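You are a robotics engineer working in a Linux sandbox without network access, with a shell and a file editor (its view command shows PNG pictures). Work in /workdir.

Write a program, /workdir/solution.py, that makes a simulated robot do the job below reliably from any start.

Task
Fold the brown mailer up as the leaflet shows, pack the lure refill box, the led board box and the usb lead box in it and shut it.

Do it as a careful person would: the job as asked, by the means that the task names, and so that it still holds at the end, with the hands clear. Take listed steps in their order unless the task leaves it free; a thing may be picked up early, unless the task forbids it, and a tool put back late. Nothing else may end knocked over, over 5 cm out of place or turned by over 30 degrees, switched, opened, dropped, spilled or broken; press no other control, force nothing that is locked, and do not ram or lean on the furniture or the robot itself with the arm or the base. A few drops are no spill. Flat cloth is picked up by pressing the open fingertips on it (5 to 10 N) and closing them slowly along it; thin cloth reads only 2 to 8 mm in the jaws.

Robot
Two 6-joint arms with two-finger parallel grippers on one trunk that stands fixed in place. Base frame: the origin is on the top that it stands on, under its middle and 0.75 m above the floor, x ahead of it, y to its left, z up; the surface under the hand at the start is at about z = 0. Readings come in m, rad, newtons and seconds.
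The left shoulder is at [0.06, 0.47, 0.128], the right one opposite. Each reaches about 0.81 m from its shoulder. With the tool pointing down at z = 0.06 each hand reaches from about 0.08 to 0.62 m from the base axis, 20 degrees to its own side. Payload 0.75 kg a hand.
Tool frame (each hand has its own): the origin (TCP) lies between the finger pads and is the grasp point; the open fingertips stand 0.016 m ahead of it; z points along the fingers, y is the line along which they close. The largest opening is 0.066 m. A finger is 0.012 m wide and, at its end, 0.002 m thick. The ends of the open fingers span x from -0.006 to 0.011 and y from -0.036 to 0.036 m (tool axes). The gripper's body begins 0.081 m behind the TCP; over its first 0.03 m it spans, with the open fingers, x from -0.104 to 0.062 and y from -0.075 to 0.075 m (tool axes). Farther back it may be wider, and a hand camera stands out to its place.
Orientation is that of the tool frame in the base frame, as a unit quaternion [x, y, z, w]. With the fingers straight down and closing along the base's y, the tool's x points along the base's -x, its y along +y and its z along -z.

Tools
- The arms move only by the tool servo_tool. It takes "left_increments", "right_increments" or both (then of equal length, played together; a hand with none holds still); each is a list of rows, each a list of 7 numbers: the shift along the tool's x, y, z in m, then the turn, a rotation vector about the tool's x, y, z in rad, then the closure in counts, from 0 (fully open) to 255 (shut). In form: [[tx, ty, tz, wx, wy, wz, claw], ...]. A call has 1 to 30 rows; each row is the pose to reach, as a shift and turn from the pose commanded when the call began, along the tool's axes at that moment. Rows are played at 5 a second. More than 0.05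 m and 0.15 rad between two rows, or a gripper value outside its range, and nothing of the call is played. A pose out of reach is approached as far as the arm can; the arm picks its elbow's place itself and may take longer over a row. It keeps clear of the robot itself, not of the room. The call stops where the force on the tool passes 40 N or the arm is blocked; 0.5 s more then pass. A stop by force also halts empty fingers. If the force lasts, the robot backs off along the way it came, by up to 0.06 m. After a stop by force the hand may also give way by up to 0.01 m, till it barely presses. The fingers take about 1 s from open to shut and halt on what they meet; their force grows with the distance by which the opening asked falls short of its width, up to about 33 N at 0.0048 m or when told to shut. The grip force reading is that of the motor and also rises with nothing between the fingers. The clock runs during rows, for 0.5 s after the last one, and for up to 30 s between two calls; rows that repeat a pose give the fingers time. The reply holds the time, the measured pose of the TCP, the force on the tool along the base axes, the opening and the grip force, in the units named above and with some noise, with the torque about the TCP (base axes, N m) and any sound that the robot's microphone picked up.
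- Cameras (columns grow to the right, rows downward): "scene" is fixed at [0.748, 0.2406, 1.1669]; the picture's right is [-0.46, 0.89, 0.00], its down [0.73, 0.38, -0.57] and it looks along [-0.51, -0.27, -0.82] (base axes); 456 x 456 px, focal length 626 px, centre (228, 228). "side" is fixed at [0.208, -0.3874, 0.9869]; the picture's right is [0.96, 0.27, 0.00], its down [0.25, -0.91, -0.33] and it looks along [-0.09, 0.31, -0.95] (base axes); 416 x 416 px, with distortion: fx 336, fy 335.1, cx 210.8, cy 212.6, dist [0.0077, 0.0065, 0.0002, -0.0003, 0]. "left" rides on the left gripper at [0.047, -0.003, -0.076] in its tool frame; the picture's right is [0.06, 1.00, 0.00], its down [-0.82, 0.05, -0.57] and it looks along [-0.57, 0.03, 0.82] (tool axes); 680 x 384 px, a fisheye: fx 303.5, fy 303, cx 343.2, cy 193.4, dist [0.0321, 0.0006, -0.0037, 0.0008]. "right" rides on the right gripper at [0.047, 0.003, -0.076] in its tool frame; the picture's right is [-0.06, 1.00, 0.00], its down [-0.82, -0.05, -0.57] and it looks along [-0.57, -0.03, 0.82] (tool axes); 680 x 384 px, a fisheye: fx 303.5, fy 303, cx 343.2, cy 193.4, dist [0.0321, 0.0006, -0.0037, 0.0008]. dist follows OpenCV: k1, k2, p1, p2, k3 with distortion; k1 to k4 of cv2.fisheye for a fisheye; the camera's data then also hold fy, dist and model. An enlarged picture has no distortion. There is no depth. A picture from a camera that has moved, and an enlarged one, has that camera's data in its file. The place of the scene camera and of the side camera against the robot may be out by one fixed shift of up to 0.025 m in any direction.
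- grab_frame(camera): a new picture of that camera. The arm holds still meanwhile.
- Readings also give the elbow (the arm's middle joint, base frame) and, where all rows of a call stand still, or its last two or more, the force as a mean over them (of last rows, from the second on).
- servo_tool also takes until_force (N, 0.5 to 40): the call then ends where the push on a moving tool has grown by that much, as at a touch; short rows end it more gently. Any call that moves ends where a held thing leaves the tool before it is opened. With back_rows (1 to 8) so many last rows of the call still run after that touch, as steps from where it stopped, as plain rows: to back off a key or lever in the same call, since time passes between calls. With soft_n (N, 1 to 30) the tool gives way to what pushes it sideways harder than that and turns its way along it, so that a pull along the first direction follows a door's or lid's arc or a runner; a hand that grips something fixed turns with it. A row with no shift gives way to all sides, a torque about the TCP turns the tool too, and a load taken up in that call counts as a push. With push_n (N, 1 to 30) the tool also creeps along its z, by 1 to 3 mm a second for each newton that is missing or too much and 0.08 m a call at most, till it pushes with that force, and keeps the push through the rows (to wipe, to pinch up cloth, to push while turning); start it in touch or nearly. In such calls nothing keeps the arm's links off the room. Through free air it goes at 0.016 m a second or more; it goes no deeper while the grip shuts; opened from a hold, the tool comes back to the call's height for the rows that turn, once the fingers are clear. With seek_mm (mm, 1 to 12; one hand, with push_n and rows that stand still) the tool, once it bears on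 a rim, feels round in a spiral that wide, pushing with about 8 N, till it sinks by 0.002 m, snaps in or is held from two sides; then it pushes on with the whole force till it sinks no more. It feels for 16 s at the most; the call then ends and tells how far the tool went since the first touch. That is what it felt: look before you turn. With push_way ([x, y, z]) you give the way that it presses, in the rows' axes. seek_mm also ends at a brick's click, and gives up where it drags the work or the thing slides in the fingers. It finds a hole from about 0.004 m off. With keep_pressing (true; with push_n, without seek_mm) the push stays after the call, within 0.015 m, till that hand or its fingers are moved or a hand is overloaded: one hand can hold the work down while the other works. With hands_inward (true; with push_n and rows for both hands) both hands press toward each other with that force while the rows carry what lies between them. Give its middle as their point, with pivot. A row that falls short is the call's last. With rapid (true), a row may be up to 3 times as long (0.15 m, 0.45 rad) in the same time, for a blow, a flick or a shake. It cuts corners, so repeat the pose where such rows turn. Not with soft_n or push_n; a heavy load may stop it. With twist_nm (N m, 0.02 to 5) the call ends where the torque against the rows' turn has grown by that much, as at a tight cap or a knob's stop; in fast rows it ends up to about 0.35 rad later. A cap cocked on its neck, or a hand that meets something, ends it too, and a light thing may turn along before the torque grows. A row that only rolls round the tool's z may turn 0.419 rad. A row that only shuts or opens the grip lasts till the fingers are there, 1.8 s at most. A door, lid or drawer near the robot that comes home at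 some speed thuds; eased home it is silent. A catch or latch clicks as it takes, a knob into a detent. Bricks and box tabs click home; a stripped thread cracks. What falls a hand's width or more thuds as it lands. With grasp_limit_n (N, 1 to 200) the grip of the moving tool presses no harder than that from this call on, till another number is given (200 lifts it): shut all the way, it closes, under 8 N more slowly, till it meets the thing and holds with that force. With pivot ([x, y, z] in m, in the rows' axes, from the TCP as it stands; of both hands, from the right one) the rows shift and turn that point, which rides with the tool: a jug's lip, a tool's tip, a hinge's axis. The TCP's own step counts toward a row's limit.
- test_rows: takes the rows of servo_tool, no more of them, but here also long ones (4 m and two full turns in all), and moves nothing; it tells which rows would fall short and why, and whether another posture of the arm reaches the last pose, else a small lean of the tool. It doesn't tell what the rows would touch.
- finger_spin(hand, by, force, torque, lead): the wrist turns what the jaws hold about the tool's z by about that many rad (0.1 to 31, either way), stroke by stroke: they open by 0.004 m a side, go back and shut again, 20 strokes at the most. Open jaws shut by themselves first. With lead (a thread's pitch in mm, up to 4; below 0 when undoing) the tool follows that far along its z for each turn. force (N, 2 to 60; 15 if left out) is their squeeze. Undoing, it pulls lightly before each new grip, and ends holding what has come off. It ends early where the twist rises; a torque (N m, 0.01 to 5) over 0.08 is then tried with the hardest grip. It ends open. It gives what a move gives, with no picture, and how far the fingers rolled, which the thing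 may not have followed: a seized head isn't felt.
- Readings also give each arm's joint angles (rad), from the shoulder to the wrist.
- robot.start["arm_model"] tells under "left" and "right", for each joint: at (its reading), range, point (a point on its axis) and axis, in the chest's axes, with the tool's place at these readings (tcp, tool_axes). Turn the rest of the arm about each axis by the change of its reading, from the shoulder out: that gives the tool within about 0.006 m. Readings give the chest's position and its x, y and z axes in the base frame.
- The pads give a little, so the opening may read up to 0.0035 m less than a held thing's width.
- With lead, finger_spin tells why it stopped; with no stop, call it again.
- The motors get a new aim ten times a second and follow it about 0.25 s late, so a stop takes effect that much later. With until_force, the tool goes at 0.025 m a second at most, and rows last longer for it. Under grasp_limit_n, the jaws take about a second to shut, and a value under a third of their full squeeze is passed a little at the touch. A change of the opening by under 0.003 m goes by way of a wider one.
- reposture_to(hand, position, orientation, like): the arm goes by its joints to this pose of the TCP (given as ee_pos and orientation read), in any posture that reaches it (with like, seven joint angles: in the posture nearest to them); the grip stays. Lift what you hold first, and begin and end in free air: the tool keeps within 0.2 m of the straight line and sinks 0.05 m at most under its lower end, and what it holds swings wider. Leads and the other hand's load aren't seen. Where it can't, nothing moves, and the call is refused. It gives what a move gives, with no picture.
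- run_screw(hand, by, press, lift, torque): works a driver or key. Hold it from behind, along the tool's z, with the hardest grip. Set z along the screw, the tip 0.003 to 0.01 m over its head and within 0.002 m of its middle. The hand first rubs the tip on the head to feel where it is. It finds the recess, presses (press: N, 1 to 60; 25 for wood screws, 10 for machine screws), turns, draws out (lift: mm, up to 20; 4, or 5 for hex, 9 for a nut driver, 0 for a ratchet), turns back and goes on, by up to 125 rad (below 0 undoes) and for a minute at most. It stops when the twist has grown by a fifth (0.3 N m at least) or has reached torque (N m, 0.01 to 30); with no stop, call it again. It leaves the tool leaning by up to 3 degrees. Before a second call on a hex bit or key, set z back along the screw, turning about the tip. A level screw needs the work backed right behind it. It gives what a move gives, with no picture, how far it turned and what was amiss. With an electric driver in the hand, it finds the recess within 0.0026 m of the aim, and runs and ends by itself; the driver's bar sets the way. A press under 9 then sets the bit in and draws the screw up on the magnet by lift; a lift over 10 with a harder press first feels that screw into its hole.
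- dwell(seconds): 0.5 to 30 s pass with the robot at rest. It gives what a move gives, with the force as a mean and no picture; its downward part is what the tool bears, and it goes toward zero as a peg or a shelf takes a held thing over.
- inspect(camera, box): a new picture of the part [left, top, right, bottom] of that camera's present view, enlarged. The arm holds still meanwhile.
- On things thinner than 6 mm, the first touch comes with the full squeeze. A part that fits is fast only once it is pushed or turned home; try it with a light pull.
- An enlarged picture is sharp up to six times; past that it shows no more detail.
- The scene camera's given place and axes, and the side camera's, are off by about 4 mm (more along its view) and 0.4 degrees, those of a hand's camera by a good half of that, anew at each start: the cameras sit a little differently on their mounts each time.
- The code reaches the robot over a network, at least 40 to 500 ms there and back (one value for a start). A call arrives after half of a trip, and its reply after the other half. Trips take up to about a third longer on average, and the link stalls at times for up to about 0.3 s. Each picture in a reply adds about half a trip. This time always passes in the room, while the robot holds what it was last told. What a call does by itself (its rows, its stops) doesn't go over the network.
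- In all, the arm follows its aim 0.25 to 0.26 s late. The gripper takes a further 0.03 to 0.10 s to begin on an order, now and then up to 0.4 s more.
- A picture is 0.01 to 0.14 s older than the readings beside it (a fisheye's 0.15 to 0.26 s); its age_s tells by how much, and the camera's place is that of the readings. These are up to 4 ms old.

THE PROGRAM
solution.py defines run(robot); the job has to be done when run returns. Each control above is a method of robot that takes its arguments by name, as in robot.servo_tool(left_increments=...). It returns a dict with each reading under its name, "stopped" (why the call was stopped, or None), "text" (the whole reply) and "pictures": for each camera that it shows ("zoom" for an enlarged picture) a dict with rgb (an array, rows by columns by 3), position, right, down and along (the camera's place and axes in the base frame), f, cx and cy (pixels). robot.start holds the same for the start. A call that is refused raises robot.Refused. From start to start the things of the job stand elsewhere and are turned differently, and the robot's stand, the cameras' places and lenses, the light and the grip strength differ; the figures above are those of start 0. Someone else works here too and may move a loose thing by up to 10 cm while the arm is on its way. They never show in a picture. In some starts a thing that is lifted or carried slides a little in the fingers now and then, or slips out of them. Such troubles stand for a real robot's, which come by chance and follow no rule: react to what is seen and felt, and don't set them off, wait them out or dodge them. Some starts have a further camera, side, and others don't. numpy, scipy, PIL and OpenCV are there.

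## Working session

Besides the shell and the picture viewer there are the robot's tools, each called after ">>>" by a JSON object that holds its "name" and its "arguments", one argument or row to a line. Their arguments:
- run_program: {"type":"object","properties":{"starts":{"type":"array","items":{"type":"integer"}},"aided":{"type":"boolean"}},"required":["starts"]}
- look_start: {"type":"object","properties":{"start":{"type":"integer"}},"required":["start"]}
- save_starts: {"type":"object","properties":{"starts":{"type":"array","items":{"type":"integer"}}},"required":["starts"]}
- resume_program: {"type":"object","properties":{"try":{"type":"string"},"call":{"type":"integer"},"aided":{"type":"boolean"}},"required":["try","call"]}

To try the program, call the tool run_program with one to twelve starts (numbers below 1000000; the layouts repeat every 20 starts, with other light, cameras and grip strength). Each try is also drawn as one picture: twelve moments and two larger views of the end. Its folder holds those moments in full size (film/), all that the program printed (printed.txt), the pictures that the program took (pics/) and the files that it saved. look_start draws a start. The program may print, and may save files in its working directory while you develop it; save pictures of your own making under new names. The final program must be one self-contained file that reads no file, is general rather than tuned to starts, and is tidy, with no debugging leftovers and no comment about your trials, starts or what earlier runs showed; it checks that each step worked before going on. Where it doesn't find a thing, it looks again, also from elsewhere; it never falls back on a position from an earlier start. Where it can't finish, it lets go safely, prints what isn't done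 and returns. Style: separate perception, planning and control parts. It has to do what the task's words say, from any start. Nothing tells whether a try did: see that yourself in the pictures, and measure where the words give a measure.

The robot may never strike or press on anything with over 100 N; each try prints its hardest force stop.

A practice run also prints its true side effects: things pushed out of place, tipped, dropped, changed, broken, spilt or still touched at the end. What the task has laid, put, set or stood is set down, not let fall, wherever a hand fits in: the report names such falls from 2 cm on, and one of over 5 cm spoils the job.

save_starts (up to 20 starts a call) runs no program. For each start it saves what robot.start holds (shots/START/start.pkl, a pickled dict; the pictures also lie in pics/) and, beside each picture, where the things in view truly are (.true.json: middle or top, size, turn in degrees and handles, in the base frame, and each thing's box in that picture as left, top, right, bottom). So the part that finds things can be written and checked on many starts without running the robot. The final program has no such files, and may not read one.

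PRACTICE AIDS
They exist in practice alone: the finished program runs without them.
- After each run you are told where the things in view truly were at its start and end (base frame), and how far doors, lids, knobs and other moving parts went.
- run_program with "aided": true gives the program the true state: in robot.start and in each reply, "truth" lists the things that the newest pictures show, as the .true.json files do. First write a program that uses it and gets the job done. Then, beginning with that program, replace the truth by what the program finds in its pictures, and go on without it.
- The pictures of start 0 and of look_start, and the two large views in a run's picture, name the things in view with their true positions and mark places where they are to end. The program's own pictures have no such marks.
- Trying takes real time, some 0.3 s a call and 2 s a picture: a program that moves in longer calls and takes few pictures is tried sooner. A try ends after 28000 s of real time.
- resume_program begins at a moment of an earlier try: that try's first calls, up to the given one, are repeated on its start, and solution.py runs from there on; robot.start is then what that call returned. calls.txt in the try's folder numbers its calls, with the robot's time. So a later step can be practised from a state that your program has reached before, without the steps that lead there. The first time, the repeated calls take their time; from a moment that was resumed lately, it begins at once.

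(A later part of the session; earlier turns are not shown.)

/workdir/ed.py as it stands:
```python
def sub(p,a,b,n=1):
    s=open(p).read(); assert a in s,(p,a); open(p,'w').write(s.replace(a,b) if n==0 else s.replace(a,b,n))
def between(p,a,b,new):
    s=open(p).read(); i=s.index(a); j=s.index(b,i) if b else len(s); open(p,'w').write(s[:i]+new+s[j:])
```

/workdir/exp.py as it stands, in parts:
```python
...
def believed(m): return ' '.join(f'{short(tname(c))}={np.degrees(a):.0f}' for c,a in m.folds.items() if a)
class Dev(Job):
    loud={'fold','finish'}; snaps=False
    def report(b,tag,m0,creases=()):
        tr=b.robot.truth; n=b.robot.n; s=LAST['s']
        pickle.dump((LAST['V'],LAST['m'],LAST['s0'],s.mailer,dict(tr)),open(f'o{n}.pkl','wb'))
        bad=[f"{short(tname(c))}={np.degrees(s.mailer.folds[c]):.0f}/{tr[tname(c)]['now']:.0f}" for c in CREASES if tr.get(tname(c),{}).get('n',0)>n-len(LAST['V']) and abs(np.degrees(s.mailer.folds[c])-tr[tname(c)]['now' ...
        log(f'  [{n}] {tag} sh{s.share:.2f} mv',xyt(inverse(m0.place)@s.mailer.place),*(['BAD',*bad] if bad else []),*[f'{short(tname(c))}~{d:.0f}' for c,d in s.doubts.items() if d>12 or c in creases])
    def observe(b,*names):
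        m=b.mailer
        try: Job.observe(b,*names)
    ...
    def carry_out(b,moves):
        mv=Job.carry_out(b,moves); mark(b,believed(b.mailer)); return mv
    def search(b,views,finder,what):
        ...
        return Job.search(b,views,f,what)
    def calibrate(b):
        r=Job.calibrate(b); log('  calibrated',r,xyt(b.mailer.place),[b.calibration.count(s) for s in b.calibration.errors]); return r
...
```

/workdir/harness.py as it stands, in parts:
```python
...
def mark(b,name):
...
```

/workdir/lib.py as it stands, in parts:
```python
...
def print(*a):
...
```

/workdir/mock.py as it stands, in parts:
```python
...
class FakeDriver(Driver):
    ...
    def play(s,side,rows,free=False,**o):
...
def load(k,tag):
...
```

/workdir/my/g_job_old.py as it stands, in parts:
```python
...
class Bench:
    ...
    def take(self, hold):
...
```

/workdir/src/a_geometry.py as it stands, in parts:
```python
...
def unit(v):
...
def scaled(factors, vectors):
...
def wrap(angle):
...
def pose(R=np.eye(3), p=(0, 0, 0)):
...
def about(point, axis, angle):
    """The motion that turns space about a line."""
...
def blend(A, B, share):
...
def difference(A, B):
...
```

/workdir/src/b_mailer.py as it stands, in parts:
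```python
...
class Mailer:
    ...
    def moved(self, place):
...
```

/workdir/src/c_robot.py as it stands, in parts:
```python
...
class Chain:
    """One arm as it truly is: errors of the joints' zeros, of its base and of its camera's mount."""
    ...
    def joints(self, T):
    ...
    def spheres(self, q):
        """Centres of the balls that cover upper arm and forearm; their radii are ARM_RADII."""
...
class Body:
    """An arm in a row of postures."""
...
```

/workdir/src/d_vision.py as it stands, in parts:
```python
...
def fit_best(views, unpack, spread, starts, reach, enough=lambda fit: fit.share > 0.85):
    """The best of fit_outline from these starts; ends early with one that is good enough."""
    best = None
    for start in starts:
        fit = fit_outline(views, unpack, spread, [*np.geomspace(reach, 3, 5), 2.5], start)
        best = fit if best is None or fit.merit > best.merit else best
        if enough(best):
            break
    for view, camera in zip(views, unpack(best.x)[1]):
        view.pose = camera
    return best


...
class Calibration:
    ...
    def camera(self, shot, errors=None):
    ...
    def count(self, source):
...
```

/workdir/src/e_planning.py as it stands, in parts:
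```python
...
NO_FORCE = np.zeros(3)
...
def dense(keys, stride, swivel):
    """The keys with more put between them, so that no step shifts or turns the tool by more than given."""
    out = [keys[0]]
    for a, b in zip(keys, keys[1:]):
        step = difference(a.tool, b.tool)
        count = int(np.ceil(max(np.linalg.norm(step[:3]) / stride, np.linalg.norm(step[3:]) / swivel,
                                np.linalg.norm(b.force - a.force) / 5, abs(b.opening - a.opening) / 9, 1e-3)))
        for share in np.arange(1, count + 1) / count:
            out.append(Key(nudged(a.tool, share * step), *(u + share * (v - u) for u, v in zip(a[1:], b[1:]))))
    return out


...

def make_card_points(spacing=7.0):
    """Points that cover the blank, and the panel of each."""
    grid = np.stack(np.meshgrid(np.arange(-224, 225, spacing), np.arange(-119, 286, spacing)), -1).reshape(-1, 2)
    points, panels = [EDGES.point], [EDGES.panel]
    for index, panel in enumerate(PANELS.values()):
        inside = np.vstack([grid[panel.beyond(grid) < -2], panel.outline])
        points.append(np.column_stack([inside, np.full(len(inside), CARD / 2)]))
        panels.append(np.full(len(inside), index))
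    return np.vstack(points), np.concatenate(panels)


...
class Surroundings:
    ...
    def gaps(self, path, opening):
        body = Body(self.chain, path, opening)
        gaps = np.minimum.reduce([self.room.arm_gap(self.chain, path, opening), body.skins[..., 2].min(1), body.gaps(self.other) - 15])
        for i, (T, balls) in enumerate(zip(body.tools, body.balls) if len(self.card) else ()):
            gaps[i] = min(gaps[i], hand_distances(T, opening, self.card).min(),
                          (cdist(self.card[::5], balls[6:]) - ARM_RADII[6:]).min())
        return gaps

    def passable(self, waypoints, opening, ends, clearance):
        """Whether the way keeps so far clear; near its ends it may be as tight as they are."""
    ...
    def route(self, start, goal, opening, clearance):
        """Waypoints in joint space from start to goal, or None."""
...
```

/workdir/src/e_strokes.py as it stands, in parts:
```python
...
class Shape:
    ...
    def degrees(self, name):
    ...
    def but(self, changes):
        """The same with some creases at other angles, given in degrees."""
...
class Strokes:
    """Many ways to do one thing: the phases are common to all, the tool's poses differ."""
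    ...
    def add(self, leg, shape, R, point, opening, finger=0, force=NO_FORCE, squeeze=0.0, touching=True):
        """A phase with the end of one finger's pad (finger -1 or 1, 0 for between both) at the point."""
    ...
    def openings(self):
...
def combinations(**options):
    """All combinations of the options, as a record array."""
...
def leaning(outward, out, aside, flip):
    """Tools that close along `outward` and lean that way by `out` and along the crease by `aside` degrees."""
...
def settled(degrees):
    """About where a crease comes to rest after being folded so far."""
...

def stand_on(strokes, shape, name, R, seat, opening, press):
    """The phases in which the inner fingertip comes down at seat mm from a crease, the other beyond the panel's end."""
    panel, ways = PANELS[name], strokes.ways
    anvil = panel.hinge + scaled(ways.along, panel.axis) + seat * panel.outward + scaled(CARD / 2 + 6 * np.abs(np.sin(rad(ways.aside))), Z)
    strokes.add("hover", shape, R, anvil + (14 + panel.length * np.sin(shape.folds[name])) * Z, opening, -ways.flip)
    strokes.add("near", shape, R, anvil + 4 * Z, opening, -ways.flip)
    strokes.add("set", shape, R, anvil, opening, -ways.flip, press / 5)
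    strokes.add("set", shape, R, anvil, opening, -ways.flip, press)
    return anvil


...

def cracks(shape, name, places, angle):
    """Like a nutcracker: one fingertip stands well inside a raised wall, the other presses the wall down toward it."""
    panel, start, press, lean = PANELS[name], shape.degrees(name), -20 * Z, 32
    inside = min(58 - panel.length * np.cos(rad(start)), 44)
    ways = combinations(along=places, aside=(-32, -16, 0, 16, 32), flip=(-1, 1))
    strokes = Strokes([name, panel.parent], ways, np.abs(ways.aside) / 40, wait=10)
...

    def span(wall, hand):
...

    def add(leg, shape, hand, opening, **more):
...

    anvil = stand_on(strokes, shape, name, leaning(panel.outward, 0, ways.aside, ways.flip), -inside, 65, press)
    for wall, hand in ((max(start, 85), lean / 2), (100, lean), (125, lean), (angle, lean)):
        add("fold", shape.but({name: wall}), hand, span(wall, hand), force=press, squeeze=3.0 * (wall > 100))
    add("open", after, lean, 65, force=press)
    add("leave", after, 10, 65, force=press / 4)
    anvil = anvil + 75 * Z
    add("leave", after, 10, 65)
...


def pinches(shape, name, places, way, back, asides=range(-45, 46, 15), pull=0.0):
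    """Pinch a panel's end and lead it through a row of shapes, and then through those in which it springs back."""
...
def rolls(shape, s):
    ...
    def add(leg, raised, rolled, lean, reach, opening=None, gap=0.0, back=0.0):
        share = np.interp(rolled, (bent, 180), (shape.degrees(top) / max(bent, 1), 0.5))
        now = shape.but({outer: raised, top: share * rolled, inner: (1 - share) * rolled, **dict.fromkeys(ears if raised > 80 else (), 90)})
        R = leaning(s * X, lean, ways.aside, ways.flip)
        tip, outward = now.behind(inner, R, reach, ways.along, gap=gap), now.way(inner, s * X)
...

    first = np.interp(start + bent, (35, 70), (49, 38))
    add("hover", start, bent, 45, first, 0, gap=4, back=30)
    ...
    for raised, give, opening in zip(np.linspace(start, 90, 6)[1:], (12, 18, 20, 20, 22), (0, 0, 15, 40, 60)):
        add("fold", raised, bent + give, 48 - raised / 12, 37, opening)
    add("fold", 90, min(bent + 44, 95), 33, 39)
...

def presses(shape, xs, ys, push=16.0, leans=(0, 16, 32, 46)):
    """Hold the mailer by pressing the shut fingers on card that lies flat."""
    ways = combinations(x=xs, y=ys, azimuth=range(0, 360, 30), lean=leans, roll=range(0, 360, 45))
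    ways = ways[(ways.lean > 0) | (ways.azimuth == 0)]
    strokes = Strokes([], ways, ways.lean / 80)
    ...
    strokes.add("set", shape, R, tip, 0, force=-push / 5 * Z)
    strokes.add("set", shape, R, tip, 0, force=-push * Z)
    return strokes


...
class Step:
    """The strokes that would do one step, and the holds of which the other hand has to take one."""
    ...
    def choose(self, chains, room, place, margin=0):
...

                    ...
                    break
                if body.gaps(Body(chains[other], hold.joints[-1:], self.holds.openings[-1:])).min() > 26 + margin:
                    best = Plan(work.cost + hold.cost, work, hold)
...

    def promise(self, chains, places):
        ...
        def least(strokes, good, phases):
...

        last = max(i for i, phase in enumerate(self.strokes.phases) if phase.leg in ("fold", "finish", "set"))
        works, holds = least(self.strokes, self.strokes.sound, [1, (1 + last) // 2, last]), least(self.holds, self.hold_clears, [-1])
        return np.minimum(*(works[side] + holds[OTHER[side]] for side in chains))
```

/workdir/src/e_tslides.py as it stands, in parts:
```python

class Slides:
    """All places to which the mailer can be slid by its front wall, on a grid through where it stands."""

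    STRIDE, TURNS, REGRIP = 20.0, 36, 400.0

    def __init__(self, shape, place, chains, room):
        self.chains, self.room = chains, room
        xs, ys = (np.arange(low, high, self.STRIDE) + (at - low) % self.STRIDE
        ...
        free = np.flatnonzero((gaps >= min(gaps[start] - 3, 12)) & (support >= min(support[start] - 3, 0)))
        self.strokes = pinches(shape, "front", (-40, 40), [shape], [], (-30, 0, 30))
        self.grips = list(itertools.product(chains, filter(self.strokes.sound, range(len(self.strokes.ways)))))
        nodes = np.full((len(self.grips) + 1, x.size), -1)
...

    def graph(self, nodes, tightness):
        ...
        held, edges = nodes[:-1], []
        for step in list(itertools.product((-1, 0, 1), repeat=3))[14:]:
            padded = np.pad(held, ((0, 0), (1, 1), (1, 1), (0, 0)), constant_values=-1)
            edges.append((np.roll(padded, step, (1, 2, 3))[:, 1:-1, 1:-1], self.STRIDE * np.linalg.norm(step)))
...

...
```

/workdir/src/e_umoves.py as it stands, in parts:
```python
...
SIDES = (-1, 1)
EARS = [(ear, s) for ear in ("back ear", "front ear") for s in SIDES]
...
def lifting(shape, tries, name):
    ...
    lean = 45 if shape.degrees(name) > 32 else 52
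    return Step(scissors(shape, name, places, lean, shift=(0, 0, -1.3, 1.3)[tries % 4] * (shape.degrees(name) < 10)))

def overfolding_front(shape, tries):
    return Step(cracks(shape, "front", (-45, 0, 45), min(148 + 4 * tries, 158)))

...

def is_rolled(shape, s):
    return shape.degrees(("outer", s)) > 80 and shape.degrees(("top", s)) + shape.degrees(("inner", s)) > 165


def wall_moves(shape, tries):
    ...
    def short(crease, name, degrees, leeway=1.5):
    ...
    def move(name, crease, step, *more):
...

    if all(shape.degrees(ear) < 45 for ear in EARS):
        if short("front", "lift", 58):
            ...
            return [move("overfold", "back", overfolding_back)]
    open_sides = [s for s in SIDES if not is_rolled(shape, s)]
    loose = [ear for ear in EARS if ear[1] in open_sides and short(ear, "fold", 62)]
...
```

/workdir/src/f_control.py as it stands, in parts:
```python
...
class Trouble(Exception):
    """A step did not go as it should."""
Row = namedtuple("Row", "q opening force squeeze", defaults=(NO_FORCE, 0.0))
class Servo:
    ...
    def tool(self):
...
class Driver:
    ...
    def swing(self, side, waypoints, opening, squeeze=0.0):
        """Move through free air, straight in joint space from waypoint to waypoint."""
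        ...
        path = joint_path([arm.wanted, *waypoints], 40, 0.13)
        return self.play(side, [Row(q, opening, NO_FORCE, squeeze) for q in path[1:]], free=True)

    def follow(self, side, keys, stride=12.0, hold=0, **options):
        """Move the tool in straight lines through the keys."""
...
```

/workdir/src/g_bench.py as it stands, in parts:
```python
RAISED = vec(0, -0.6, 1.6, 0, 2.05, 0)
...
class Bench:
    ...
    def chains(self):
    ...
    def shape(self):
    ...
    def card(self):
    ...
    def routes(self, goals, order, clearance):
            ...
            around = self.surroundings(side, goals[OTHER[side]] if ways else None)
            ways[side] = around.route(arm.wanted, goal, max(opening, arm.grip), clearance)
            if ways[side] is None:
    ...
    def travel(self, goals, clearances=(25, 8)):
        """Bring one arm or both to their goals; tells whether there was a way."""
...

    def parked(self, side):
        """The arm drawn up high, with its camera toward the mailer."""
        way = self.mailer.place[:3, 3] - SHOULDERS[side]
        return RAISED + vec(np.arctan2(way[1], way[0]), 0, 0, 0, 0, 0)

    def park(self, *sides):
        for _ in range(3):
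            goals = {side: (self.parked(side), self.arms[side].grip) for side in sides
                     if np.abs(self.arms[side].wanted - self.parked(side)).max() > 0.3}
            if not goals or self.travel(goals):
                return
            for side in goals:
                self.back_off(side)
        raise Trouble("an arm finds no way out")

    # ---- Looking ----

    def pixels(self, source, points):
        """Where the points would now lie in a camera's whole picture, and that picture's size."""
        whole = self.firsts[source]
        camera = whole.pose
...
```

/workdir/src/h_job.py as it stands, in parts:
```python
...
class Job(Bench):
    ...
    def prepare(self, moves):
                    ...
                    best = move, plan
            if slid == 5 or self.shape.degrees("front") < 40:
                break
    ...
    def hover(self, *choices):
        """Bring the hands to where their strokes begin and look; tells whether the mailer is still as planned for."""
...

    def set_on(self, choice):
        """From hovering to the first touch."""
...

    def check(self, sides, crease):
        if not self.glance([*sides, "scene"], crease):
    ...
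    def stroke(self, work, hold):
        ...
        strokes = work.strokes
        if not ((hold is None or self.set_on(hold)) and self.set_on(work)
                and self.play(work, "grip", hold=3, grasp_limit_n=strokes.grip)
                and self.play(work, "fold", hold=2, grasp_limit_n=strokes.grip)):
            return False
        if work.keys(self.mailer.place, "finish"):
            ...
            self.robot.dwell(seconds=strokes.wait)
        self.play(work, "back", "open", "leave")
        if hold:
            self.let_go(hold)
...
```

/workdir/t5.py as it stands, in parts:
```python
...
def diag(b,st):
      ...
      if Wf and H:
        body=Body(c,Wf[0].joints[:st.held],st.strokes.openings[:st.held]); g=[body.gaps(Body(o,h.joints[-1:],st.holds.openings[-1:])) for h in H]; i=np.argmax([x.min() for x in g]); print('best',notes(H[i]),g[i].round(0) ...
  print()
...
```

View /workdir/my/g.png

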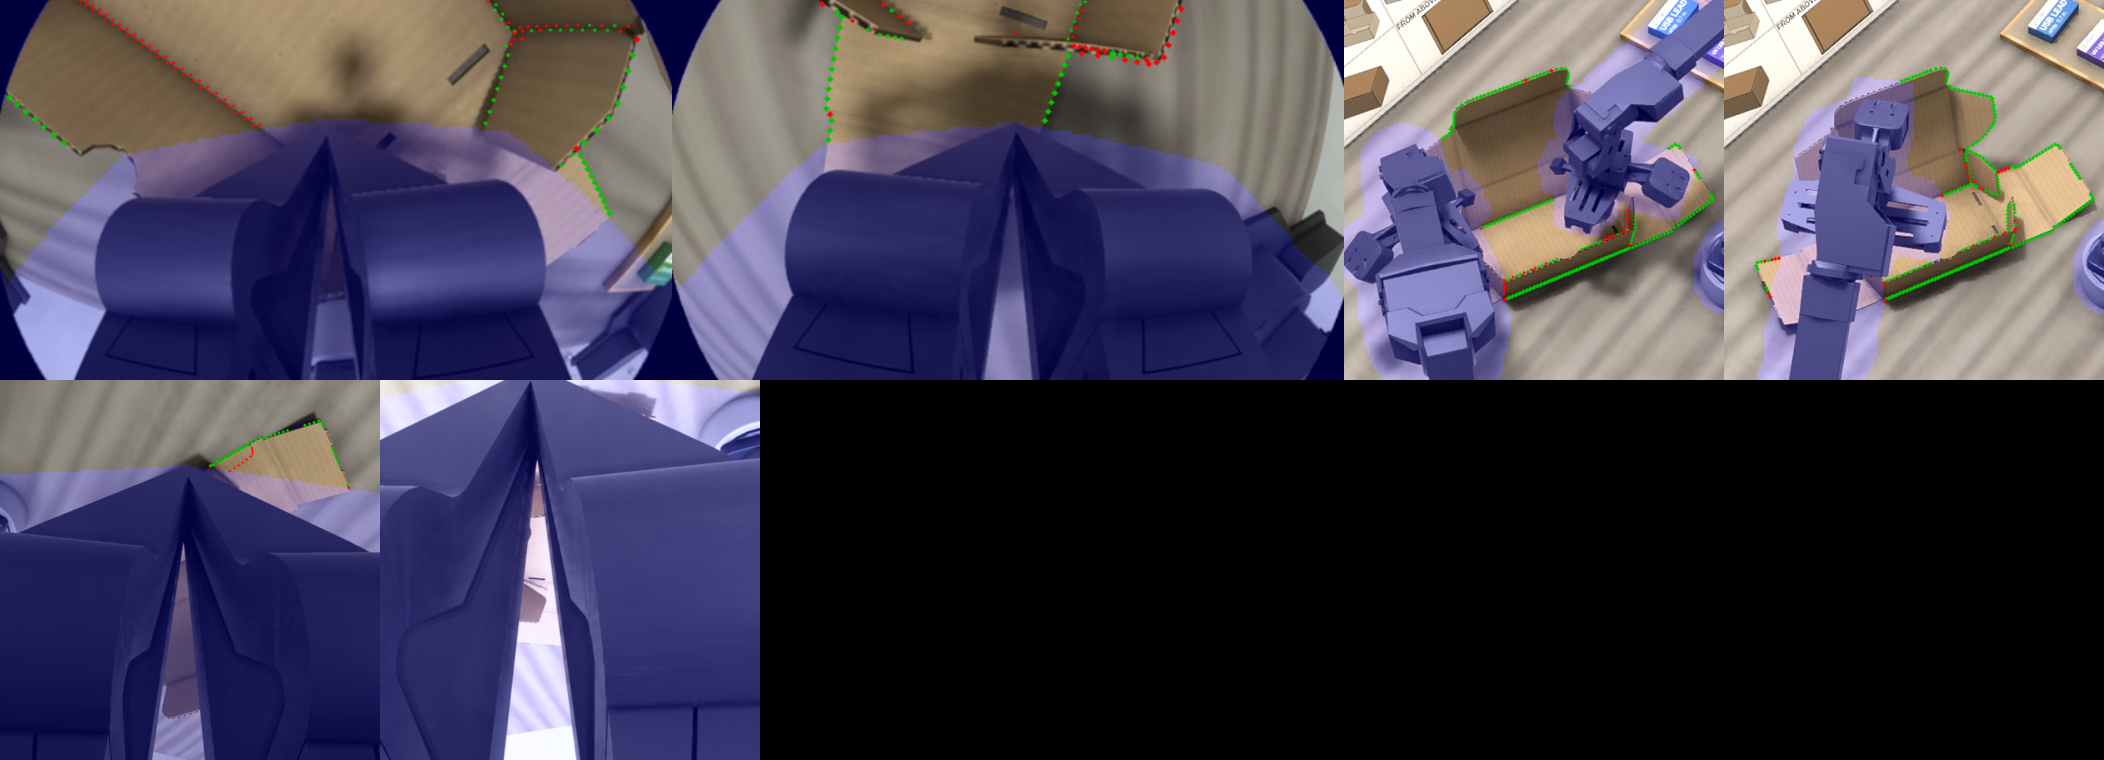

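```bash
cd /workdir; cat > /tmp/e1.py <<'E'
from ed import *
p='src/e_strokes.py'
between(p,'def stand_on(','def cracks(','''def stand_on(strokes, shape, R, anvil, opening, height, press):
    """The phases in which the inner fingertip comes straight down on the card from a height."""
    inner = -strokes.ways.flip
    strokes.add("hover", shape, R, anvil + height * Z, opening, inner)
    strokes.add("near", shape, R, anvil + 4 * Z, opening, inner)
    strokes.add("set", shape, R, anvil, opening, inner, press / 5)
    strokes.add("set", shape, R, anvil, opening, inner, press)


def feel_for_edge(strokes, shape, outward, R, anvil, opening, press):
    """The same for flat card: the outer fingertip slides over the table till it shoves the card's edge along."""
    ways = strokes.ways
    steep, edge = leaning(outward, 9, ways.aside, ways.flip), anvil + opening * outward - CARD * Z
    for leg, beyond, height, force in (("hover", 10, 16, 0), ("near", 10, 4, 0), ("set", 10, 0, 4), ("set", 2, 0, 4), ("set", -6, 0, 4)):
        strokes.add(leg, shape, steep, edge + beyond * outward + height * Z, opening, ways.flip, -force * Z)
    strokes.add("set", shape, R, anvil, opening, -ways.flip, press / 3)
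    strokes.add("set", shape, R, anvil, opening, -ways.flip, press)


def on_card(panel, ways, reach):
    """Where a fingertip stands on the flat card, so far from a panel's hinge."""
    return panel.hinge + scaled(ways.along, panel.axis) + reach * panel.outward + scaled(CARD / 2 + 6 * np.abs(np.sin(rad(ways.aside))), Z)


def scissors(shape, name, places, lean, grip):
    """One fingertip stands on a panel's crease while the other grips its end; then the hand rolls over.

    A panel that already stands steeply slides up the finger as the jaws shut, till it is pinched.
    """
    panel, start, press = PANELS[name], shape.degrees(name), -17 * Z
    touches = [name, panel.parent] + [("inner", name[1])] * (name[0] == "top")
    length = panel.length + sum(PANELS[more].length for more in touches[2:])
    flat, steep = start < 6, start > 32
    seat = max(length - OPEN + 0.2 if flat else length * np.cos(rad(start)) - 59.5, 0 if flat else -0.8)
    leads, leans = np.linspace(start, 90 if steep else start, 4), np.linspace(0, lean, 4)
    after = shape.but({name: settled(leads[-1] + lean - 12 * steep)})

    def span(lead):
        return max(length * (np.cos(rad(lead)) - 0.15 * np.sin(rad(lead)) * (not flat)) - seat, 2)

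    ways = combinations(along=places, aside=(-32, -16, 0, 16, 32), flip=(-1, 1))
    strokes = Strokes(touches, ways, np.abs(ways.aside) / 40, grip=25 if steep else grip)
    R, inner, shove = leaning(panel.outward, 1.8 * flat, ways.aside, ways.flip), -ways.flip, -4 * flat * panel.outward
    anvil = on_card(panel, ways, seat)
    if flat:
        feel_for_edge(strokes, shape, panel.outward, R, anvil + shove, span(0), press)
    else:
        stand_on(strokes, shape, R, anvil, min(span(start) + 22, 65), 14 + length * np.sin(rad(start)), press)
    strokes.add("grip", shape, R, anvil + shove, span(start), inner, press, 12)
    for lead, angle in list(zip(leads, leans))[1:]:
        roll, turned = about(panel.hinge, panel.axis, rad(angle)), shape.but({name: lead + angle})
        point = anvil + shove + 2.3 * np.sin(rad(angle)) * Z
        strokes.add("fold", turned, roll[:3, :3] @ R, point, span(lead), inner, press, 12)
    R = roll[:3, :3] @ R
    strokes.add("open", turned, R, point, span(leads[-1]), inner, press / 3)
    strokes.add("open", turned, R, point, OPEN, inner, press / 3)
    strokes.add("leave", after, R, point + 3 * Z, OPEN, inner)
    strokes.add("leave", after, R, point + 10 * Z - (50 if steep else 25) * R[..., 2], OPEN, inner)
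    return strokes


''')
sub(p,"shape.degrees(name), -20 * Z, 32","shape.degrees(name), -17 * Z, 32")
sub(p,"""    anvil = stand_on(strokes, shape, name, leaning(panel.outward, 0, ways.aside, ways.flip), -inside, 65, press)
""","""    anvil = on_card(panel, ways, -inside)
    stand_on(strokes, shape, leaning(panel.outward, 0, ways.aside, ways.flip), anvil, 65, 77, press)
""")
sub(p,"""    add("open", after, lean, 65, force=press)
    add("leave", after, 10, 65, force=press / 4)
""","""    add("open", shape.but({name: 125}), lean, span(125, lean), force=press / 2)
    add("open", after, lean, 65, force=press / 4)
    add("leave", after, 10, 65, force=press / 8)
""")
sub(p,"""        share = np.interp(rolled, (bent, 180), (shape.degrees(top) / max(bent, 1), 0.5))
        now = shape.but({outer: raised, top: share * rolled, inner: (1 - share) * rolled, **dict.fromkeys(ears if raised > 80 else (), 90)})
""","""        strip = np.interp(rolled, (bent, max(bent + 1, 98)), (shape.degrees(top), 90))
        now = shape.but({outer: raised, top: strip, inner: rolled - strip, **dict.fromkeys(ears if raised > 80 else (), 90)})
""")
sub(p,"first = np.interp(start + bent, (35, 70), (49, 38))","first = np.interp(start + bent, (35, 70), (47, 36))")
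sub(p,'add("fold", raised, bent + give, 48 - raised / 12, 37, opening)','add("fold", raised, bent + give, 48 - raised / 12, 35, opening)')
p='src/e_planning.py'
sub(p,"np.linalg.norm(b.force - a.force) / 5, abs(b.opening - a.opening) / 9, 1e-3)))","np.linalg.norm(b.force - a.force) / 5, abs(b.opening - a.opening) / (5 if b.force.any() else 9), 1e-3)))")
p='src/e_umoves.py'
sub(p,"""    return Step(scissors(shape, name, places, lean, shift=(0, 0, -1.3, 1.3)[tries % 4] * (shape.degrees(name) < 10)))""",
"""    return Step(scissors(shape, name, places, lean, grip=(12, 15, 10)[tries % 3] if shape.degrees(name) < 6 else 16))""")
sub(p,"min(148 + 4 * tries, 158)","min(146 + 4 * tries, 154)")
between(p,'    if all(shape.degrees(ear) < 45','    open_sides =','''    def due(crease, name, degrees):
        """A stage that has been passed is only taken up again if the crease has sunk far back."""
        later = {"front": ("lift", "back"), "back": ("fold", EARS[0])}[crease]
        return short(crease, name, degrees - 12 * (tries[later] > 0 or tries["overfold", crease] > 0) * (name == "overfold"))

    if all(shape.degrees(ear) < 45 for ear in EARS):
        if short("front", "lift", 58):
            return [move("lift", "front", lifting, "front")]
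        if short("front", "overfold", 84, 8):
            return [move("overfold", "front", overfolding_front)]
        ends = [("top", s) for s in SIDES if bend(shape, s) < 18 - 0.4 * tries["lift", ("top", s)]]
        if ends := ends + ["tuck"] * (shape.degrees("back") < 15 and short("tuck", "lift", 26, 0.4)):
            return [move("lift", end, lifting, end) for end in ends]
        if short("back", "lift", 42):
            return [move("lift", "back", lifting_lid)]
        if short("back", "overfold", 84, 6):
            return [move("overfold", "back", overfolding_back)]
''')
between(p,'    def due(crease','    if all(shape','')
sub(p,'''def is_rolled(shape, s):
    return shape.degrees(("outer", s)) > 80 and shape.degrees(("top", s)) + shape.degrees(("inner", s)) > 165
''','''def bend(shape, s):
    return shape.degrees(("top", s)) + shape.degrees(("inner", s))


def is_rolled(shape, s):
    return shape.degrees(("outer", s)) > 80 and bend(shape, s) > 165
''')
p='src/d_vision.py'
sub(p,"best = fit if best is None or fit.merit > best.merit else best","best = fit if best is None or fit.merit > best.merit + 3 else best")
p='src/g_bench.py'
between(p,'    def parked(self, side):','            if not goals or self.travel(goals):','''    def parked(self, side):
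        """The arm drawn up high, out of the scene camera's way and with its own camera toward the mailer."""
        chain, middle = self.arms[side].chain, self.mailer.place[:3, 3]
        way, swerves = middle - SHOULDERS[side], vec(0, -0.5, 0.5, -1, 1)
        q = RAISED + np.outer(np.clip(np.arctan2(way[1], way[0]) + swerves, -2.1, 2.1), np.eye(6)[0])
        way = middle - chain.tool(q)[:, :3, 3]
        q[:, 5] = wrap(q[:, 0] - np.arctan2(way[:, 1], way[:, 0]))
        eye = self.calibration.camera(self.firsts["scene"])[:3, 3]
        balls = np.concatenate([chain.spheres(q), (chain.tool(q) @ vec((0, 0, -40, 1), (0, 0, -120, 1)).T)[:, :3].swapaxes(1, 2)], 1) - eye
        misses = np.linalg.norm(np.cross(balls[:, :, None], unit(self.card[::25] - eye)), axis=-1)
        return q[np.argmin(np.mean(misses.min(1) < 75, 1) + 0.06 * np.abs(swerves))]

    def is_parked(self, side):
        arm = self.arms[side]
        return np.abs(arm.wanted - self.parked(side)).max() < 0.3 and arm.grip == OPEN

    def park(self, *sides):
        for _ in range(3):
            goals = {side: (self.parked(side), OPEN) for side in sides if not self.is_parked(side)}
''')
sub(p,"ways[side] = around.route(arm.wanted, goal, max(opening, arm.grip), clearance)","ways[side] = around.route(arm.wanted, goal, (arm.grip, opening), clearance)")
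E
python3 /tmp/e1.py; grep -n "opening" src/e_planning.py | sed -n 1,30p
```

```text
8:Key = namedtuple("Key", "tool opening force squeeze", defaults=(NO_FORCE, 0.0))
17:                                np.linalg.norm(b.force - a.force) / 5, abs(b.opening - a.opening) / (5 if b.force.any() else 9), 1e-3)))
129:    def arm_gap(self, chain, q, opening, coarse=False):
131:        skin, balls = hand_skin(chain.tool(q), opening), chain.spheres(q)
142:    def gaps(self, path, opening):
143:        body = Body(self.chain, path, opening)
144:        gaps = np.minimum.reduce([self.room.arm_gap(self.chain, path, opening), body.skins[..., 2].min(1), body.gaps(self.other) - 15])
146:            gaps[i] = min(gaps[i], hand_distances(T, opening, self.card).min(),
150:    def passable(self, waypoints, opening, ends, clearance):
156:            if np.any(self.gaps(path, opening) < np.minimum(needed, clearance)):
160:    def route(self, start, goal, opening, clearance):
162:        ends = self.gaps(np.array([start, goal]), opening)
181:            if self.passable(waypoints, opening, ends, clearance):
```

```bash
cd /workdir; cat > /tmp/e1.py <<'E'
from ed import *
p='src/e_planning.py'
sub(p,'''def make_card_points(''','''def openings_along(path, first, last):
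    """On a way through the air the jaws shut at once, but open only from halfway on."""
    return np.where(np.arange(len(path)) < len(path) // 2, min(first, last), last).astype(float)


def make_card_points(''')
sub(p,"for i, (T, balls) in enumerate(zip(body.tools, body.balls) if len(self.card) else ()):","for i, (T, opening, balls) in enumerate(zip(body.tools, body.openings, body.balls)):")
sub(p,"def passable(self, waypoints, opening, ends, clearance):","def passable(self, waypoints, openings, ends, clearance):")
sub(p,"if np.any(self.gaps(path, opening) < np.minimum(needed, clearance)):","if np.any(self.gaps(path, openings_along(path, *openings)) < np.minimum(needed, clearance)):")
sub(p,"def route(self, start, goal, opening, clearance):","def route(self, start, goal, openings, clearance):")
sub(p,"ends = self.gaps(np.array([start, goal]), opening)","ends = self.gaps(np.array([start, goal]), vec(min(openings), openings[1]))")
sub(p,"if self.passable(waypoints, opening, ends, clearance):","if self.passable(waypoints, openings, ends, clearance):")
p='src/f_control.py'
sub(p,"""        return self.play(side, [Row(q, opening, NO_FORCE, squeeze) for q in path[1:]], free=True)""",
"""        rows = [Row(q, now, NO_FORCE, squeeze) for q, now in zip(path, openings_along(path, arm.grip, opening))]
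        return self.play(side, rows[1:], free=True)""")
# flat drag
p='src/e_tslides.py'
between(p,'class Slides:','    STRIDE','''class Slides:
    """All places to which the mailer can be slid, on a grid through where it stands.

    It is led by its front wall; while that is too low to be pinched, it is dragged by a fingertip and cannot be turned.
    """

''')
sub(p,"""        self.strokes = pinches(shape, "front", (-40, 40), [shape], [], (-30, 0, 30))
""","""        self.dragged = shape.degrees("front") < 44
        if self.dragged:
            self.strokes = presses(shape, (-40, 40), [20], 9, [0], range(0, 360, 120))
        else:
            self.strokes = pinches(shape, "front", (-40, 40), [shape], [], (-30, 0, 30))
""")
sub(p,"""        for step in list(itertools.product((-1, 0, 1), repeat=3))[14:]:
""","""        steps = list(itertools.product((-1, 0, 1), (-1, 0, 1), [0] if self.dragged else (-1, 0, 1)))
        for step in steps[len(steps) // 2 + 1:]:
""")
p='src/e_strokes.py'
sub(p,'def presses(shape, xs, ys, push=16.0, leans=(0, 16, 32, 46)):','def presses(shape, xs, ys, push=16.0, leans=(0, 16, 32, 46), rolls=range(0, 360, 45)):')
sub(p,'lean=leans, roll=range(0, 360, 45))\n    ways = ways[(ways.lean','lean=leans, roll=rolls)\n    ways = ways[(ways.lean')
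sub(p,'rolls=range','turns=range'); sub(p,'roll=rolls)','roll=turns)')
sub(p,'''    strokes.add("set", shape, R, tip, 0, force=-push * Z)
''','''    strokes.add("grip", shape, R, tip, 0, force=-push * Z)
    strokes.add("leave", shape, R, tip + 5 * Z, 0)
    strokes.add("leave", shape, R, tip + 12 * Z - 25 * R[..., 2], 0)
''')
sub(p,"if body.gaps(Body(chains[other], hold.joints[-1:], self.holds.openings[-1:])).min() > 26 + margin:","if body.gaps(Body(chains[other], hold.joints[2:3], self.holds.openings[2:3])).min() > 26 + margin:")
sub(p,"least(self.holds, self.hold_clears, [-1])","least(self.holds, self.hold_clears, [2])")
p='src/h_job.py'
sub(p,"""            if slid == 5 or self.shape.degrees("front") < 40:""","""            if slid == 5:""")
between(p,'    def set_on(self, choice):','    def check(','''    def take(self, choice):
        """From hovering to the first touch and the grip."""
        return (self.play(choice, "hover", "near", hold=1) and self.play(choice, "set")
                and self.play(choice, "grip", hold=2, grasp_limit_n=choice.strokes.grip))

    def let_go(self, choice):
        self.play(choice, "back", "open", "leave")

    def slide(self, grip, places):
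        """Take hold of the mailer and slide it through the places."""
        if not self.hover(grip):
            return
        arm = self.arms[grip.side]
        if self.take(grip) and (arm.push.any() or 0.3 < arm.opening < 8):
            keys = [grip.keys(pose(p=Z) @ place, "grip")[0] for place in places]
            self.driver.follow(grip.side, keys, 16)
            reached = places[np.argmin([np.abs(difference(key.tool, arm.tool)) @ vec(1, 1, 1, 100, 100, 100) for key in keys])]
            self.mailer = self.mailer.moved(reached)
            self.seen = self.seen.moved(blend(reached, places[0], 0.4 * arm.push.any()))
        self.let_go(grip)
        self.check([grip.side], "front")

''')
sub(p,"""        if not ((hold is None or self.set_on(hold)) and self.set_on(work)
                and self.play(work, "grip", hold=3, grasp_limit_n=strokes.grip)
                and self.play(work, "fold", hold=2, grasp_limit_n=strokes.grip)):
""","""        if not ((hold is None or self.take(hold)) and self.take(work) and self.play(work, "fold", hold=2, grasp_limit_n=strokes.grip)):
""")
sub(p,"""        self.play(work, "back", "open", "leave")
        if hold:""","""        self.let_go(work)
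        if hold:""")
sub('t5.py','h.joints[-1:],st.holds.openings[-1:]','h.joints[2:3],st.holds.openings[2:3]')
E
python3 /tmp/e1.py; (timeout 500 python3 mock.py 12 3 4 > /tmp/a.txt 2>&1 &) ; V=1 timeout 500 python3 mock.py 18 ; sleep 45; cat /tmp/a.txt
```

```text
 slide R:x=40,y=20,azi=0,lea=0,rol=240 [ 170.   66. -108.] -> [ 150.  146. -108.] 5
 plan ('lift', 'front') 0.08 L:alo=30,asi=0,fli=-1 2s t=21
 plan ('lift', 'front') 0.01 L:alo=30,asi=0,fli=-1 0s t=42
 plan ('lift', 'front') 0.01 L:alo=30,asi=0,fli=-1 0s t=58
 plan ('overfold', 'front') 0.0 L:alo=0,asi=0,fli=-1 0s t=79
 plan ('lift', ('top', -1)) 0.43 L:alo=0,asi=16,fli=1 0s t=97
 plan ('lift', ('top', 1)) 1.94 L:alo=0,asi=-32,fli=-1 0s t=114
 plan ('lift', 'tuck') 0.51 L:alo=0,asi=0,fli=1 0s t=131
 plan ('lift', 'tuck') 0.3 L:alo=35,asi=0,fli=1 0s t=149
 slide L:alo=40,asi=0,fli=-1 [ 150.  146. -108.] -> [210. 146. -48.] 7
 plan ('lift', 'back') 0.33 L:alo=-40,asi=0,fli=1 R:x=145,y=0,azi=330,lea=24,rol=45 4s t=183
 plan ('overfold', 'back') 0.86 L:azi=105,lea=72,rol=225,fol=0,alo=58 R:x=145,y=0,azi=0,lea=36,rol=45 1s t=226
 plan ('fold', ('back ear', 1)) 1.72 R:azi=345,lea=36,rol=225,fol=0.25,alo=-95.5 L:x=-120,y=-25,azi=0,lea=0,rol=270 1s t=254
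 plan ('fold', ('front ear', 1)) 0.37 R:azi=345,lea=26,rol=45,fol=0,alo=80.5 L:x=-60,y=-25,azi=0,lea=0,rol=270 1s t=286
 slide L:alo=40,asi=0,fli=-1 [210. 146. -48.] -> [ 270.  186. -118.] 8
 plan ('fold', ('back ear', -1)) 0.83 L:azi=180,lea=50,rol=180,fol=0.25,alo=95.5 R:x=120,y=-25,azi=0,lea=16,rol=180 5s t=334
 plan ('fold', ('front ear', -1)) 0.68 L:azi=180,lea=26,rol=0,fol=0,alo=-80.5 R:x=120,y=-25,azi=0,lea=16,rol=180 0s t=360
 slide L:alo=40,asi=0,fli=1 [ 270.  186. -118.] -> [130.  86. 142.] 11
 plan ('roll', ('inner', -1)) 0.12 R:alo=-12,asi=0,fli=-1 L:x=48,y=-22,azi=0,lea=0,rol=0 4s t=405
  no travel ['left', 'right'] ((25,),) 4
 slide L:alo=-40,asi=0,fli=1 [130.  86. 142.] -> [310. -14.  92.] 10
 plan ('roll', ('inner', 1)) 0.31 L:alo=0,asi=10,fli=1 R:x=-48,y=-22,azi=270,lea=8,rol=270 6s t=472
18 ok [310. -14.  92.] slides 5 sim 515 cpu 45 0.1 0.0 0.0 0.0 0.4 1.9 0.5 0.3 0.3 0.9 1.7 0.4 0.8 0.7 0.1 0.3
12 ok [392. -23. 102.] slides 5 sim 536 cpu 50 0.1 0.0 0.0 0.0 0.4 0.6 0.6 0.0 1.9 1.1 1.3 0.8 0.4 0.5 0.1 0.3
```

```bash
cd /workdir; cat /tmp/a.txt; mkdir -p my/cal; cat > /tmp/e1.py <<'E'
from ed import *
sub('exp.py','''    def calibrate(b):''','''    def key(b): return '/workdir/my/cal/%s.pkl'%'_'.join(f'{v:.0f}' for v in b.firsts['scene'].read_pose[:3,3])
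    def store(b): pickle.dump((b.calibration,b.room,b.mailer,{s:(a.bias,a.friction) for s,a in b.arms.items()}),open(b.key(),'wb'))
    def survey(b):
        if not os.path.exists(b.key()): Job.survey(b); return b.store()
        for side,arm in b.arms.items(): b.driver.swing(side,[np.append(arm.q[0],RAISED[1:])],OPEN)
        b.calibration,b.room,b.mailer,S=pickle.load(open(b.key(),'rb')); b.seen=b.mailer
        for s,a in b.arms.items(): a.chain=Chain(s,b.calibration.errors[s]); a.bias,a.friction=S[s]
    def calibrate(b):''')
sub('exp.py','''        mv=Job.carry_out(b,moves); mark(b,believed(b.mailer)); return mv''','''        mv=Job.carry_out(b,moves); b.done=getattr(b,'done',[])+[mv.name]; mark(b,believed(b.mailer))
        if b.done.count(mv.name)>=b.patience.get(mv.name,b.patience.get(mv.name[0],4)): b.stuck=mv.name
        return mv
    patience={('lift','front'):6,'roll':2}; stuck=None
    def work_off(b,due):
        def d(shape,tries):
            m=due(shape,tries)
            if m and m[0].name==b.stuck: raise Trouble('dev: stuck')
            return m
        return Job.work_off(b,d)''')
sub('exp.py',"loud={'fold','finish'}","loud={'fold','finish','grip'}")
E
python3 /tmp/e1.py; python3 - <<'E'
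from exp import *
for r in ('031_start4','031_start8'):
    b,_=pickle.load(open(f'runs/{r}/st/46.pkl','rb')); b.store(); print(b.key())
E
```

```text
12 ok [392. -23. 102.] slides 5 sim 536 cpu 50 0.1 0.0 0.0 0.0 0.4 0.6 0.6 0.0 1.9 1.1 1.3 0.8 0.4 0.5 0.1 0.3
3 ok [ 90. 124. 128.] slides 6 sim 539 cpu 50 0.2 0.1 0.0 0.0 0.8 0.2 0.1 0.4 1.8 1.0 1.9 0.9 0.4 0.3 0.7 0.3
/workdir/my/cal/576_692_596.pkl
/workdir/my/cal/-381_864_1509.pkl
```

```bash
cd /workdir; (timeout 1500 python3 mock.py 0 1 2 5 6 7 9 10 11 13 14 15 16 17 19 8 > /tmp/b.txt 2>&1 &); sleep 1
```

```text
(no output)
```

>>> {"name": "run_program", "arguments": {
  "starts": [8,4],
  "aided": true
}}

```text
start 8: the program ran to its end; ended at 311 s after 143 calls; force stops 4, the hardest at 40 N; side effects: none; picture: runs/032_start8/film.png
truly, at the start (base frame, m): brown mailer middle [0.206, -0.016, 0.002], turned -109.0 degrees; lure refill box middle [0.133, -0.321, 0.02], turned -94.0 degrees; brown mailer inside top [0.21, -0.018, 0.003], turned -109.0 degrees; led board box middle [0.221, -0.322, 0.02], turned -91.0 degrees; usb lead box middle [0.309, -0.322, 0.021], turned -87.0 degrees; spares board middle [0.221, -0.322, 0.006], turned -91.0 degrees; brown mailer right lid wing middle [0.338, -0.172, 0.002], turned to 0.0 degrees (shut 90.0, open 0.0); brown mailer right back ear middle [0.251, -0.153, 0.002], turned to 0.0 degrees (shut 90.0, open 0.0); brown mailer right inner wall middle [0.143, -0.2, 0.002], turned to 0.0 degrees (shut 90.0, open 0.0); brown mailer left inner wall middle [0.269, 0.167, 0.002], turned to 0.0 degrees (shut 90.0, open 0.0); brown mailer right wall top middle [0.154, -0.168, 0.002], turned to 0.0 degrees (shut 90.0, open 0.0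); brown mailer right outer wall middle [0.166, -0.135, 0.002], turned to -0.0 degrees (shut 90.0, open 0.0); brown mailer left wall top middle [0.258, 0.135, 0.002], turned to 0.0 degrees (shut 90.0, open 0.0); brown mailer lid middle [0.371, -0.073, 0.002], turned to -0.0 degrees (shut 90.0, open 0.0); brown mailer tuck flap middle [0.449, -0.099, 0.002], turned to -0.0 degrees (shut 90.0, open 0.0); brown mailer back wall middle [0.29, -0.045, 0.002], turned to -0.0 degrees (shut 90.0, open 0.0)
truly, at the end (base frame, m): brown mailer middle [0.198, -0.017, 0.002], turned -113.0 degrees; lure refill box middle [0.133, -0.323, 0.02], turned -94.0 degrees; brown mailer inside top [0.201, -0.018, 0.003], turned -113.0 degrees; led board box middle [0.221, -0.323, 0.02], turned -90.0 degrees; usb lead box middle [0.309, -0.324, 0.021], turned -87.0 degrees; brown mailer right inner wall middle [0.123, -0.196, 0.002], turned to -0.0 degrees (shut 90.0, open 0.0); brown mailer right wall top middle [0.136, -0.164, 0.002], turned to -0.0 degrees (shut 90.0, open 0.0); brown mailer right outer wall middle [0.15, -0.132, 0.002], turned to 0.1 degrees (shut 90.0, open 0.0); brown mailer right front ear middle [0.097, -0.099, 0.031], turned to -0.7 degrees (shut 90.0, open 0.0); brown mailer right back ear middle [0.234, -0.156, 0.002], turned to 0.3 degrees (shut 90.0, open 0.0); spares board middle [0.221, -0.324, 0.006], turned -90.0 degrees; brown mailer front wall middle [0.141, 0.007, 0.032], turned to 80.7 degrees (shut 90.0, open 0.0); brown mailer right lid wing middle [0.319, -0.181, 0.002], turned to 0.4 degrees (shut 90.0, open 0.0); brown mailer back wall middle [0.279, -0.05, 0.002], turned to -0.0 degrees (shut 90.0, open 0.0); brown mailer lid middle [0.359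, -0.084, 0.002], turned to -0.4 degrees (shut 90.0, open 0.0); brown mailer left front ear middle [0.185, 0.113, 0.031], turned to -0.7 degrees (shut 90.0, open 0.0)
truly, parts that move: brown mailer right lid wing turns from 90 (shut) to 0 (open) degrees: 0 at the start, 0 to 0.4 on the way, 0.4 at the end; brown mailer right back ear turns from 90 (shut) to 0 (open) degrees: 0 at the start, 0 to 0.4 on the way, 0.3 at the end; brown mailer right inner wall turns from 90 (shut) to 0 (open) degrees: 0 at the start, -0.1 to 0 on the way, -0 at the end; brown mailer left inner wall turns from 90 (shut) to 0 (open) degrees: 0 at the start, 0 to 49.8 on the way, 21.8 at the end; brown mailer right wall top turns from 90 (shut) to 0 (open) degrees: 0 at the start, -0.1 to 0 on the way, -0 at the end; brown mailer right outer wall turns from 90 (shut) to 0 (open) degrees: -0 at the start, -0 to 0.3 on the way, 0.1 at the end; brown mailer left wall top turns from 90 (shut) to 0 (open) degrees: 0 at the start, 0 to 0.9 on the way, 0.3 at the end; brown mailer lid turns from 90 (shut) to 0 (open) degrees: -0 at the start, -0.4 to -0 on the way, -0.4 at the end

start 4: the program ran to its end; ended at 146 s after 63 calls; force stops 0; side effects: none; picture: runs/032_start4/film.png
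truly, at the start (base frame, m): brown mailer middle [0.269, -0.15, 0.002], turned 112.0 degrees; lure refill box middle [0.355, 0.206, 0.02], turned 37.0 degrees; brown mailer inside top [0.265, -0.152, 0.003], turned 112.0 degrees; led board box middle [0.298, 0.272, 0.02], turned 40.0 degrees; usb lead box middle [0.241, 0.339, 0.021], turned 44.0 degrees; brown mailer front wall middle [0.35, -0.117, 0.002], turned to 0.0 degrees (shut 90.0, open 0.0); brown mailer right front ear middle [0.305, -0.011, 0.002], turned to -0.0 degrees (shut 90.0, open 0.0); brown mailer right outer wall middle [0.221, -0.035, 0.002], turned to -0.0 degrees (shut 90.0, open 0.0); brown mailer right wall top middle [0.208, -0.002, 0.002], turned to 0.0 degrees (shut 90.0, open 0.0); brown mailer left front ear middle [0.392, -0.224, 0.002], turned to -0.0 degrees (shut 90.0, open 0.0); brown mailer right inner wall middle [0.195, 0.029, 0.002], turned to 0.0 degrees (shut 90.0, open 0.0); brown mailer right back ear middle [0.145, -0.077, 0.002], turned to 0.0 degrees (shut 90.0, open 0.0); brown mailer back wall middle [0.187, -0.184, 0.002], turned to -0.0 degrees (shut 90.0, open 0.0); brown mailer left outer wall middle [0.316, -0.266, 0.002], turned to -0.0 degrees (shut 90.0, open 0.0); brown mailer left wall top middle [0.329, -0.298, 0.002], turned to 0.0 degrees (shut 90.0, open 0.0); spares board middle [0.298, 0.272, 0.006], turned 40.0 degrees
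truly, at the end (base frame, m): brown mailer middle [0.206, -0.179, 0.002], turned 108.0 degrees; lure refill box middle [0.355, 0.206, 0.02], turned 37.0 degrees; brown mailer inside top [0.202, -0.18, 0.003], turned 108.0 degrees; led board box middle [0.298, 0.272, 0.02], turned 40.0 degrees; usb lead box middle [0.241, 0.339, 0.021], turned 44.0 degrees; brown mailer right front ear middle [0.253, -0.043, 0.002], turned to 0.1 degrees (shut 90.0, open 0.0); brown mailer front wall middle [0.289, -0.152, 0.002], turned to 0.1 degrees (shut 90.0, open 0.0); brown mailer right outer wall middle [0.168, -0.06, 0.002], turned to 0.1 degrees (shut 90.0, open 0.0); brown mailer right wall top middle [0.157, -0.027, 0.002], turned to -0.1 degrees (shut 90.0, open 0.0); brown mailer right inner wall middle [0.146, 0.006, 0.002], turned to -0.1 degrees (shut 90.0, open 0.0); brown mailer right back ear middle [0.088, -0.096, 0.002], turned to 0.3 degrees (shut 90.0, open 0.0); brown mailer back wall middle [0.122, -0.206, 0.002], turned to -0.0 degrees (shut 90.0, open 0.0); brown mailer left front ear middle [0.323, -0.262, 0.002], turned to 0.0 degrees (shut 90.0, open 0.0); brown mailer left outer wall middle [0.244, -0.298, 0.002], turned to 0.1 degrees (shut 90.0, open 0.0); brown mailer left back ear middle [0.158, -0.315, 0.002], turned to 0.3 degrees (shut 90.0, open 0.0); brown mailer right lid wing middle [0.007, -0.132, 0.002], turned to 0.1 degrees (shut 90.0, open 0.0)
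truly, parts that move: brown mailer front wall turns from 90 (shut) to 0 (open) degrees: 0 at the start, 0 to 0.6 on the way, 0.1 at the end; brown mailer right front ear turns from 90 (shut) to 0 (open) degrees: -0 at the start, -0 to 0.1 on the way, 0.1 at the end; brown mailer right outer wall turns from 90 (shut) to 0 (open) degrees: -0 at the start, -0 to 0.3 on the way, 0.1 at the end; brown mailer right wall top turns from 90 (shut) to 0 (open) degrees: 0 at the start, -0.1 to 0 on the way, -0.1 at the end; brown mailer left front ear turns from 90 (shut) to 0 (open) degrees: -0 at the start, -0 to -0 on the way, 0 at the end; brown mailer right inner wall turns from 90 (shut) to 0 (open) degrees: 0 at the start, -0.1 to 0 on the way, -0.1 at the end; brown mailer right back ear turns from 90 (shut) to 0 (open) degrees: 0 at the start, 0 to 0.3 on the way, 0.3 at the end; brown mailer back wall turns from 90 (shut) to 0 (open) degrees: -0 at the start, -0.1 to -0 on the way, -0 at the end
```

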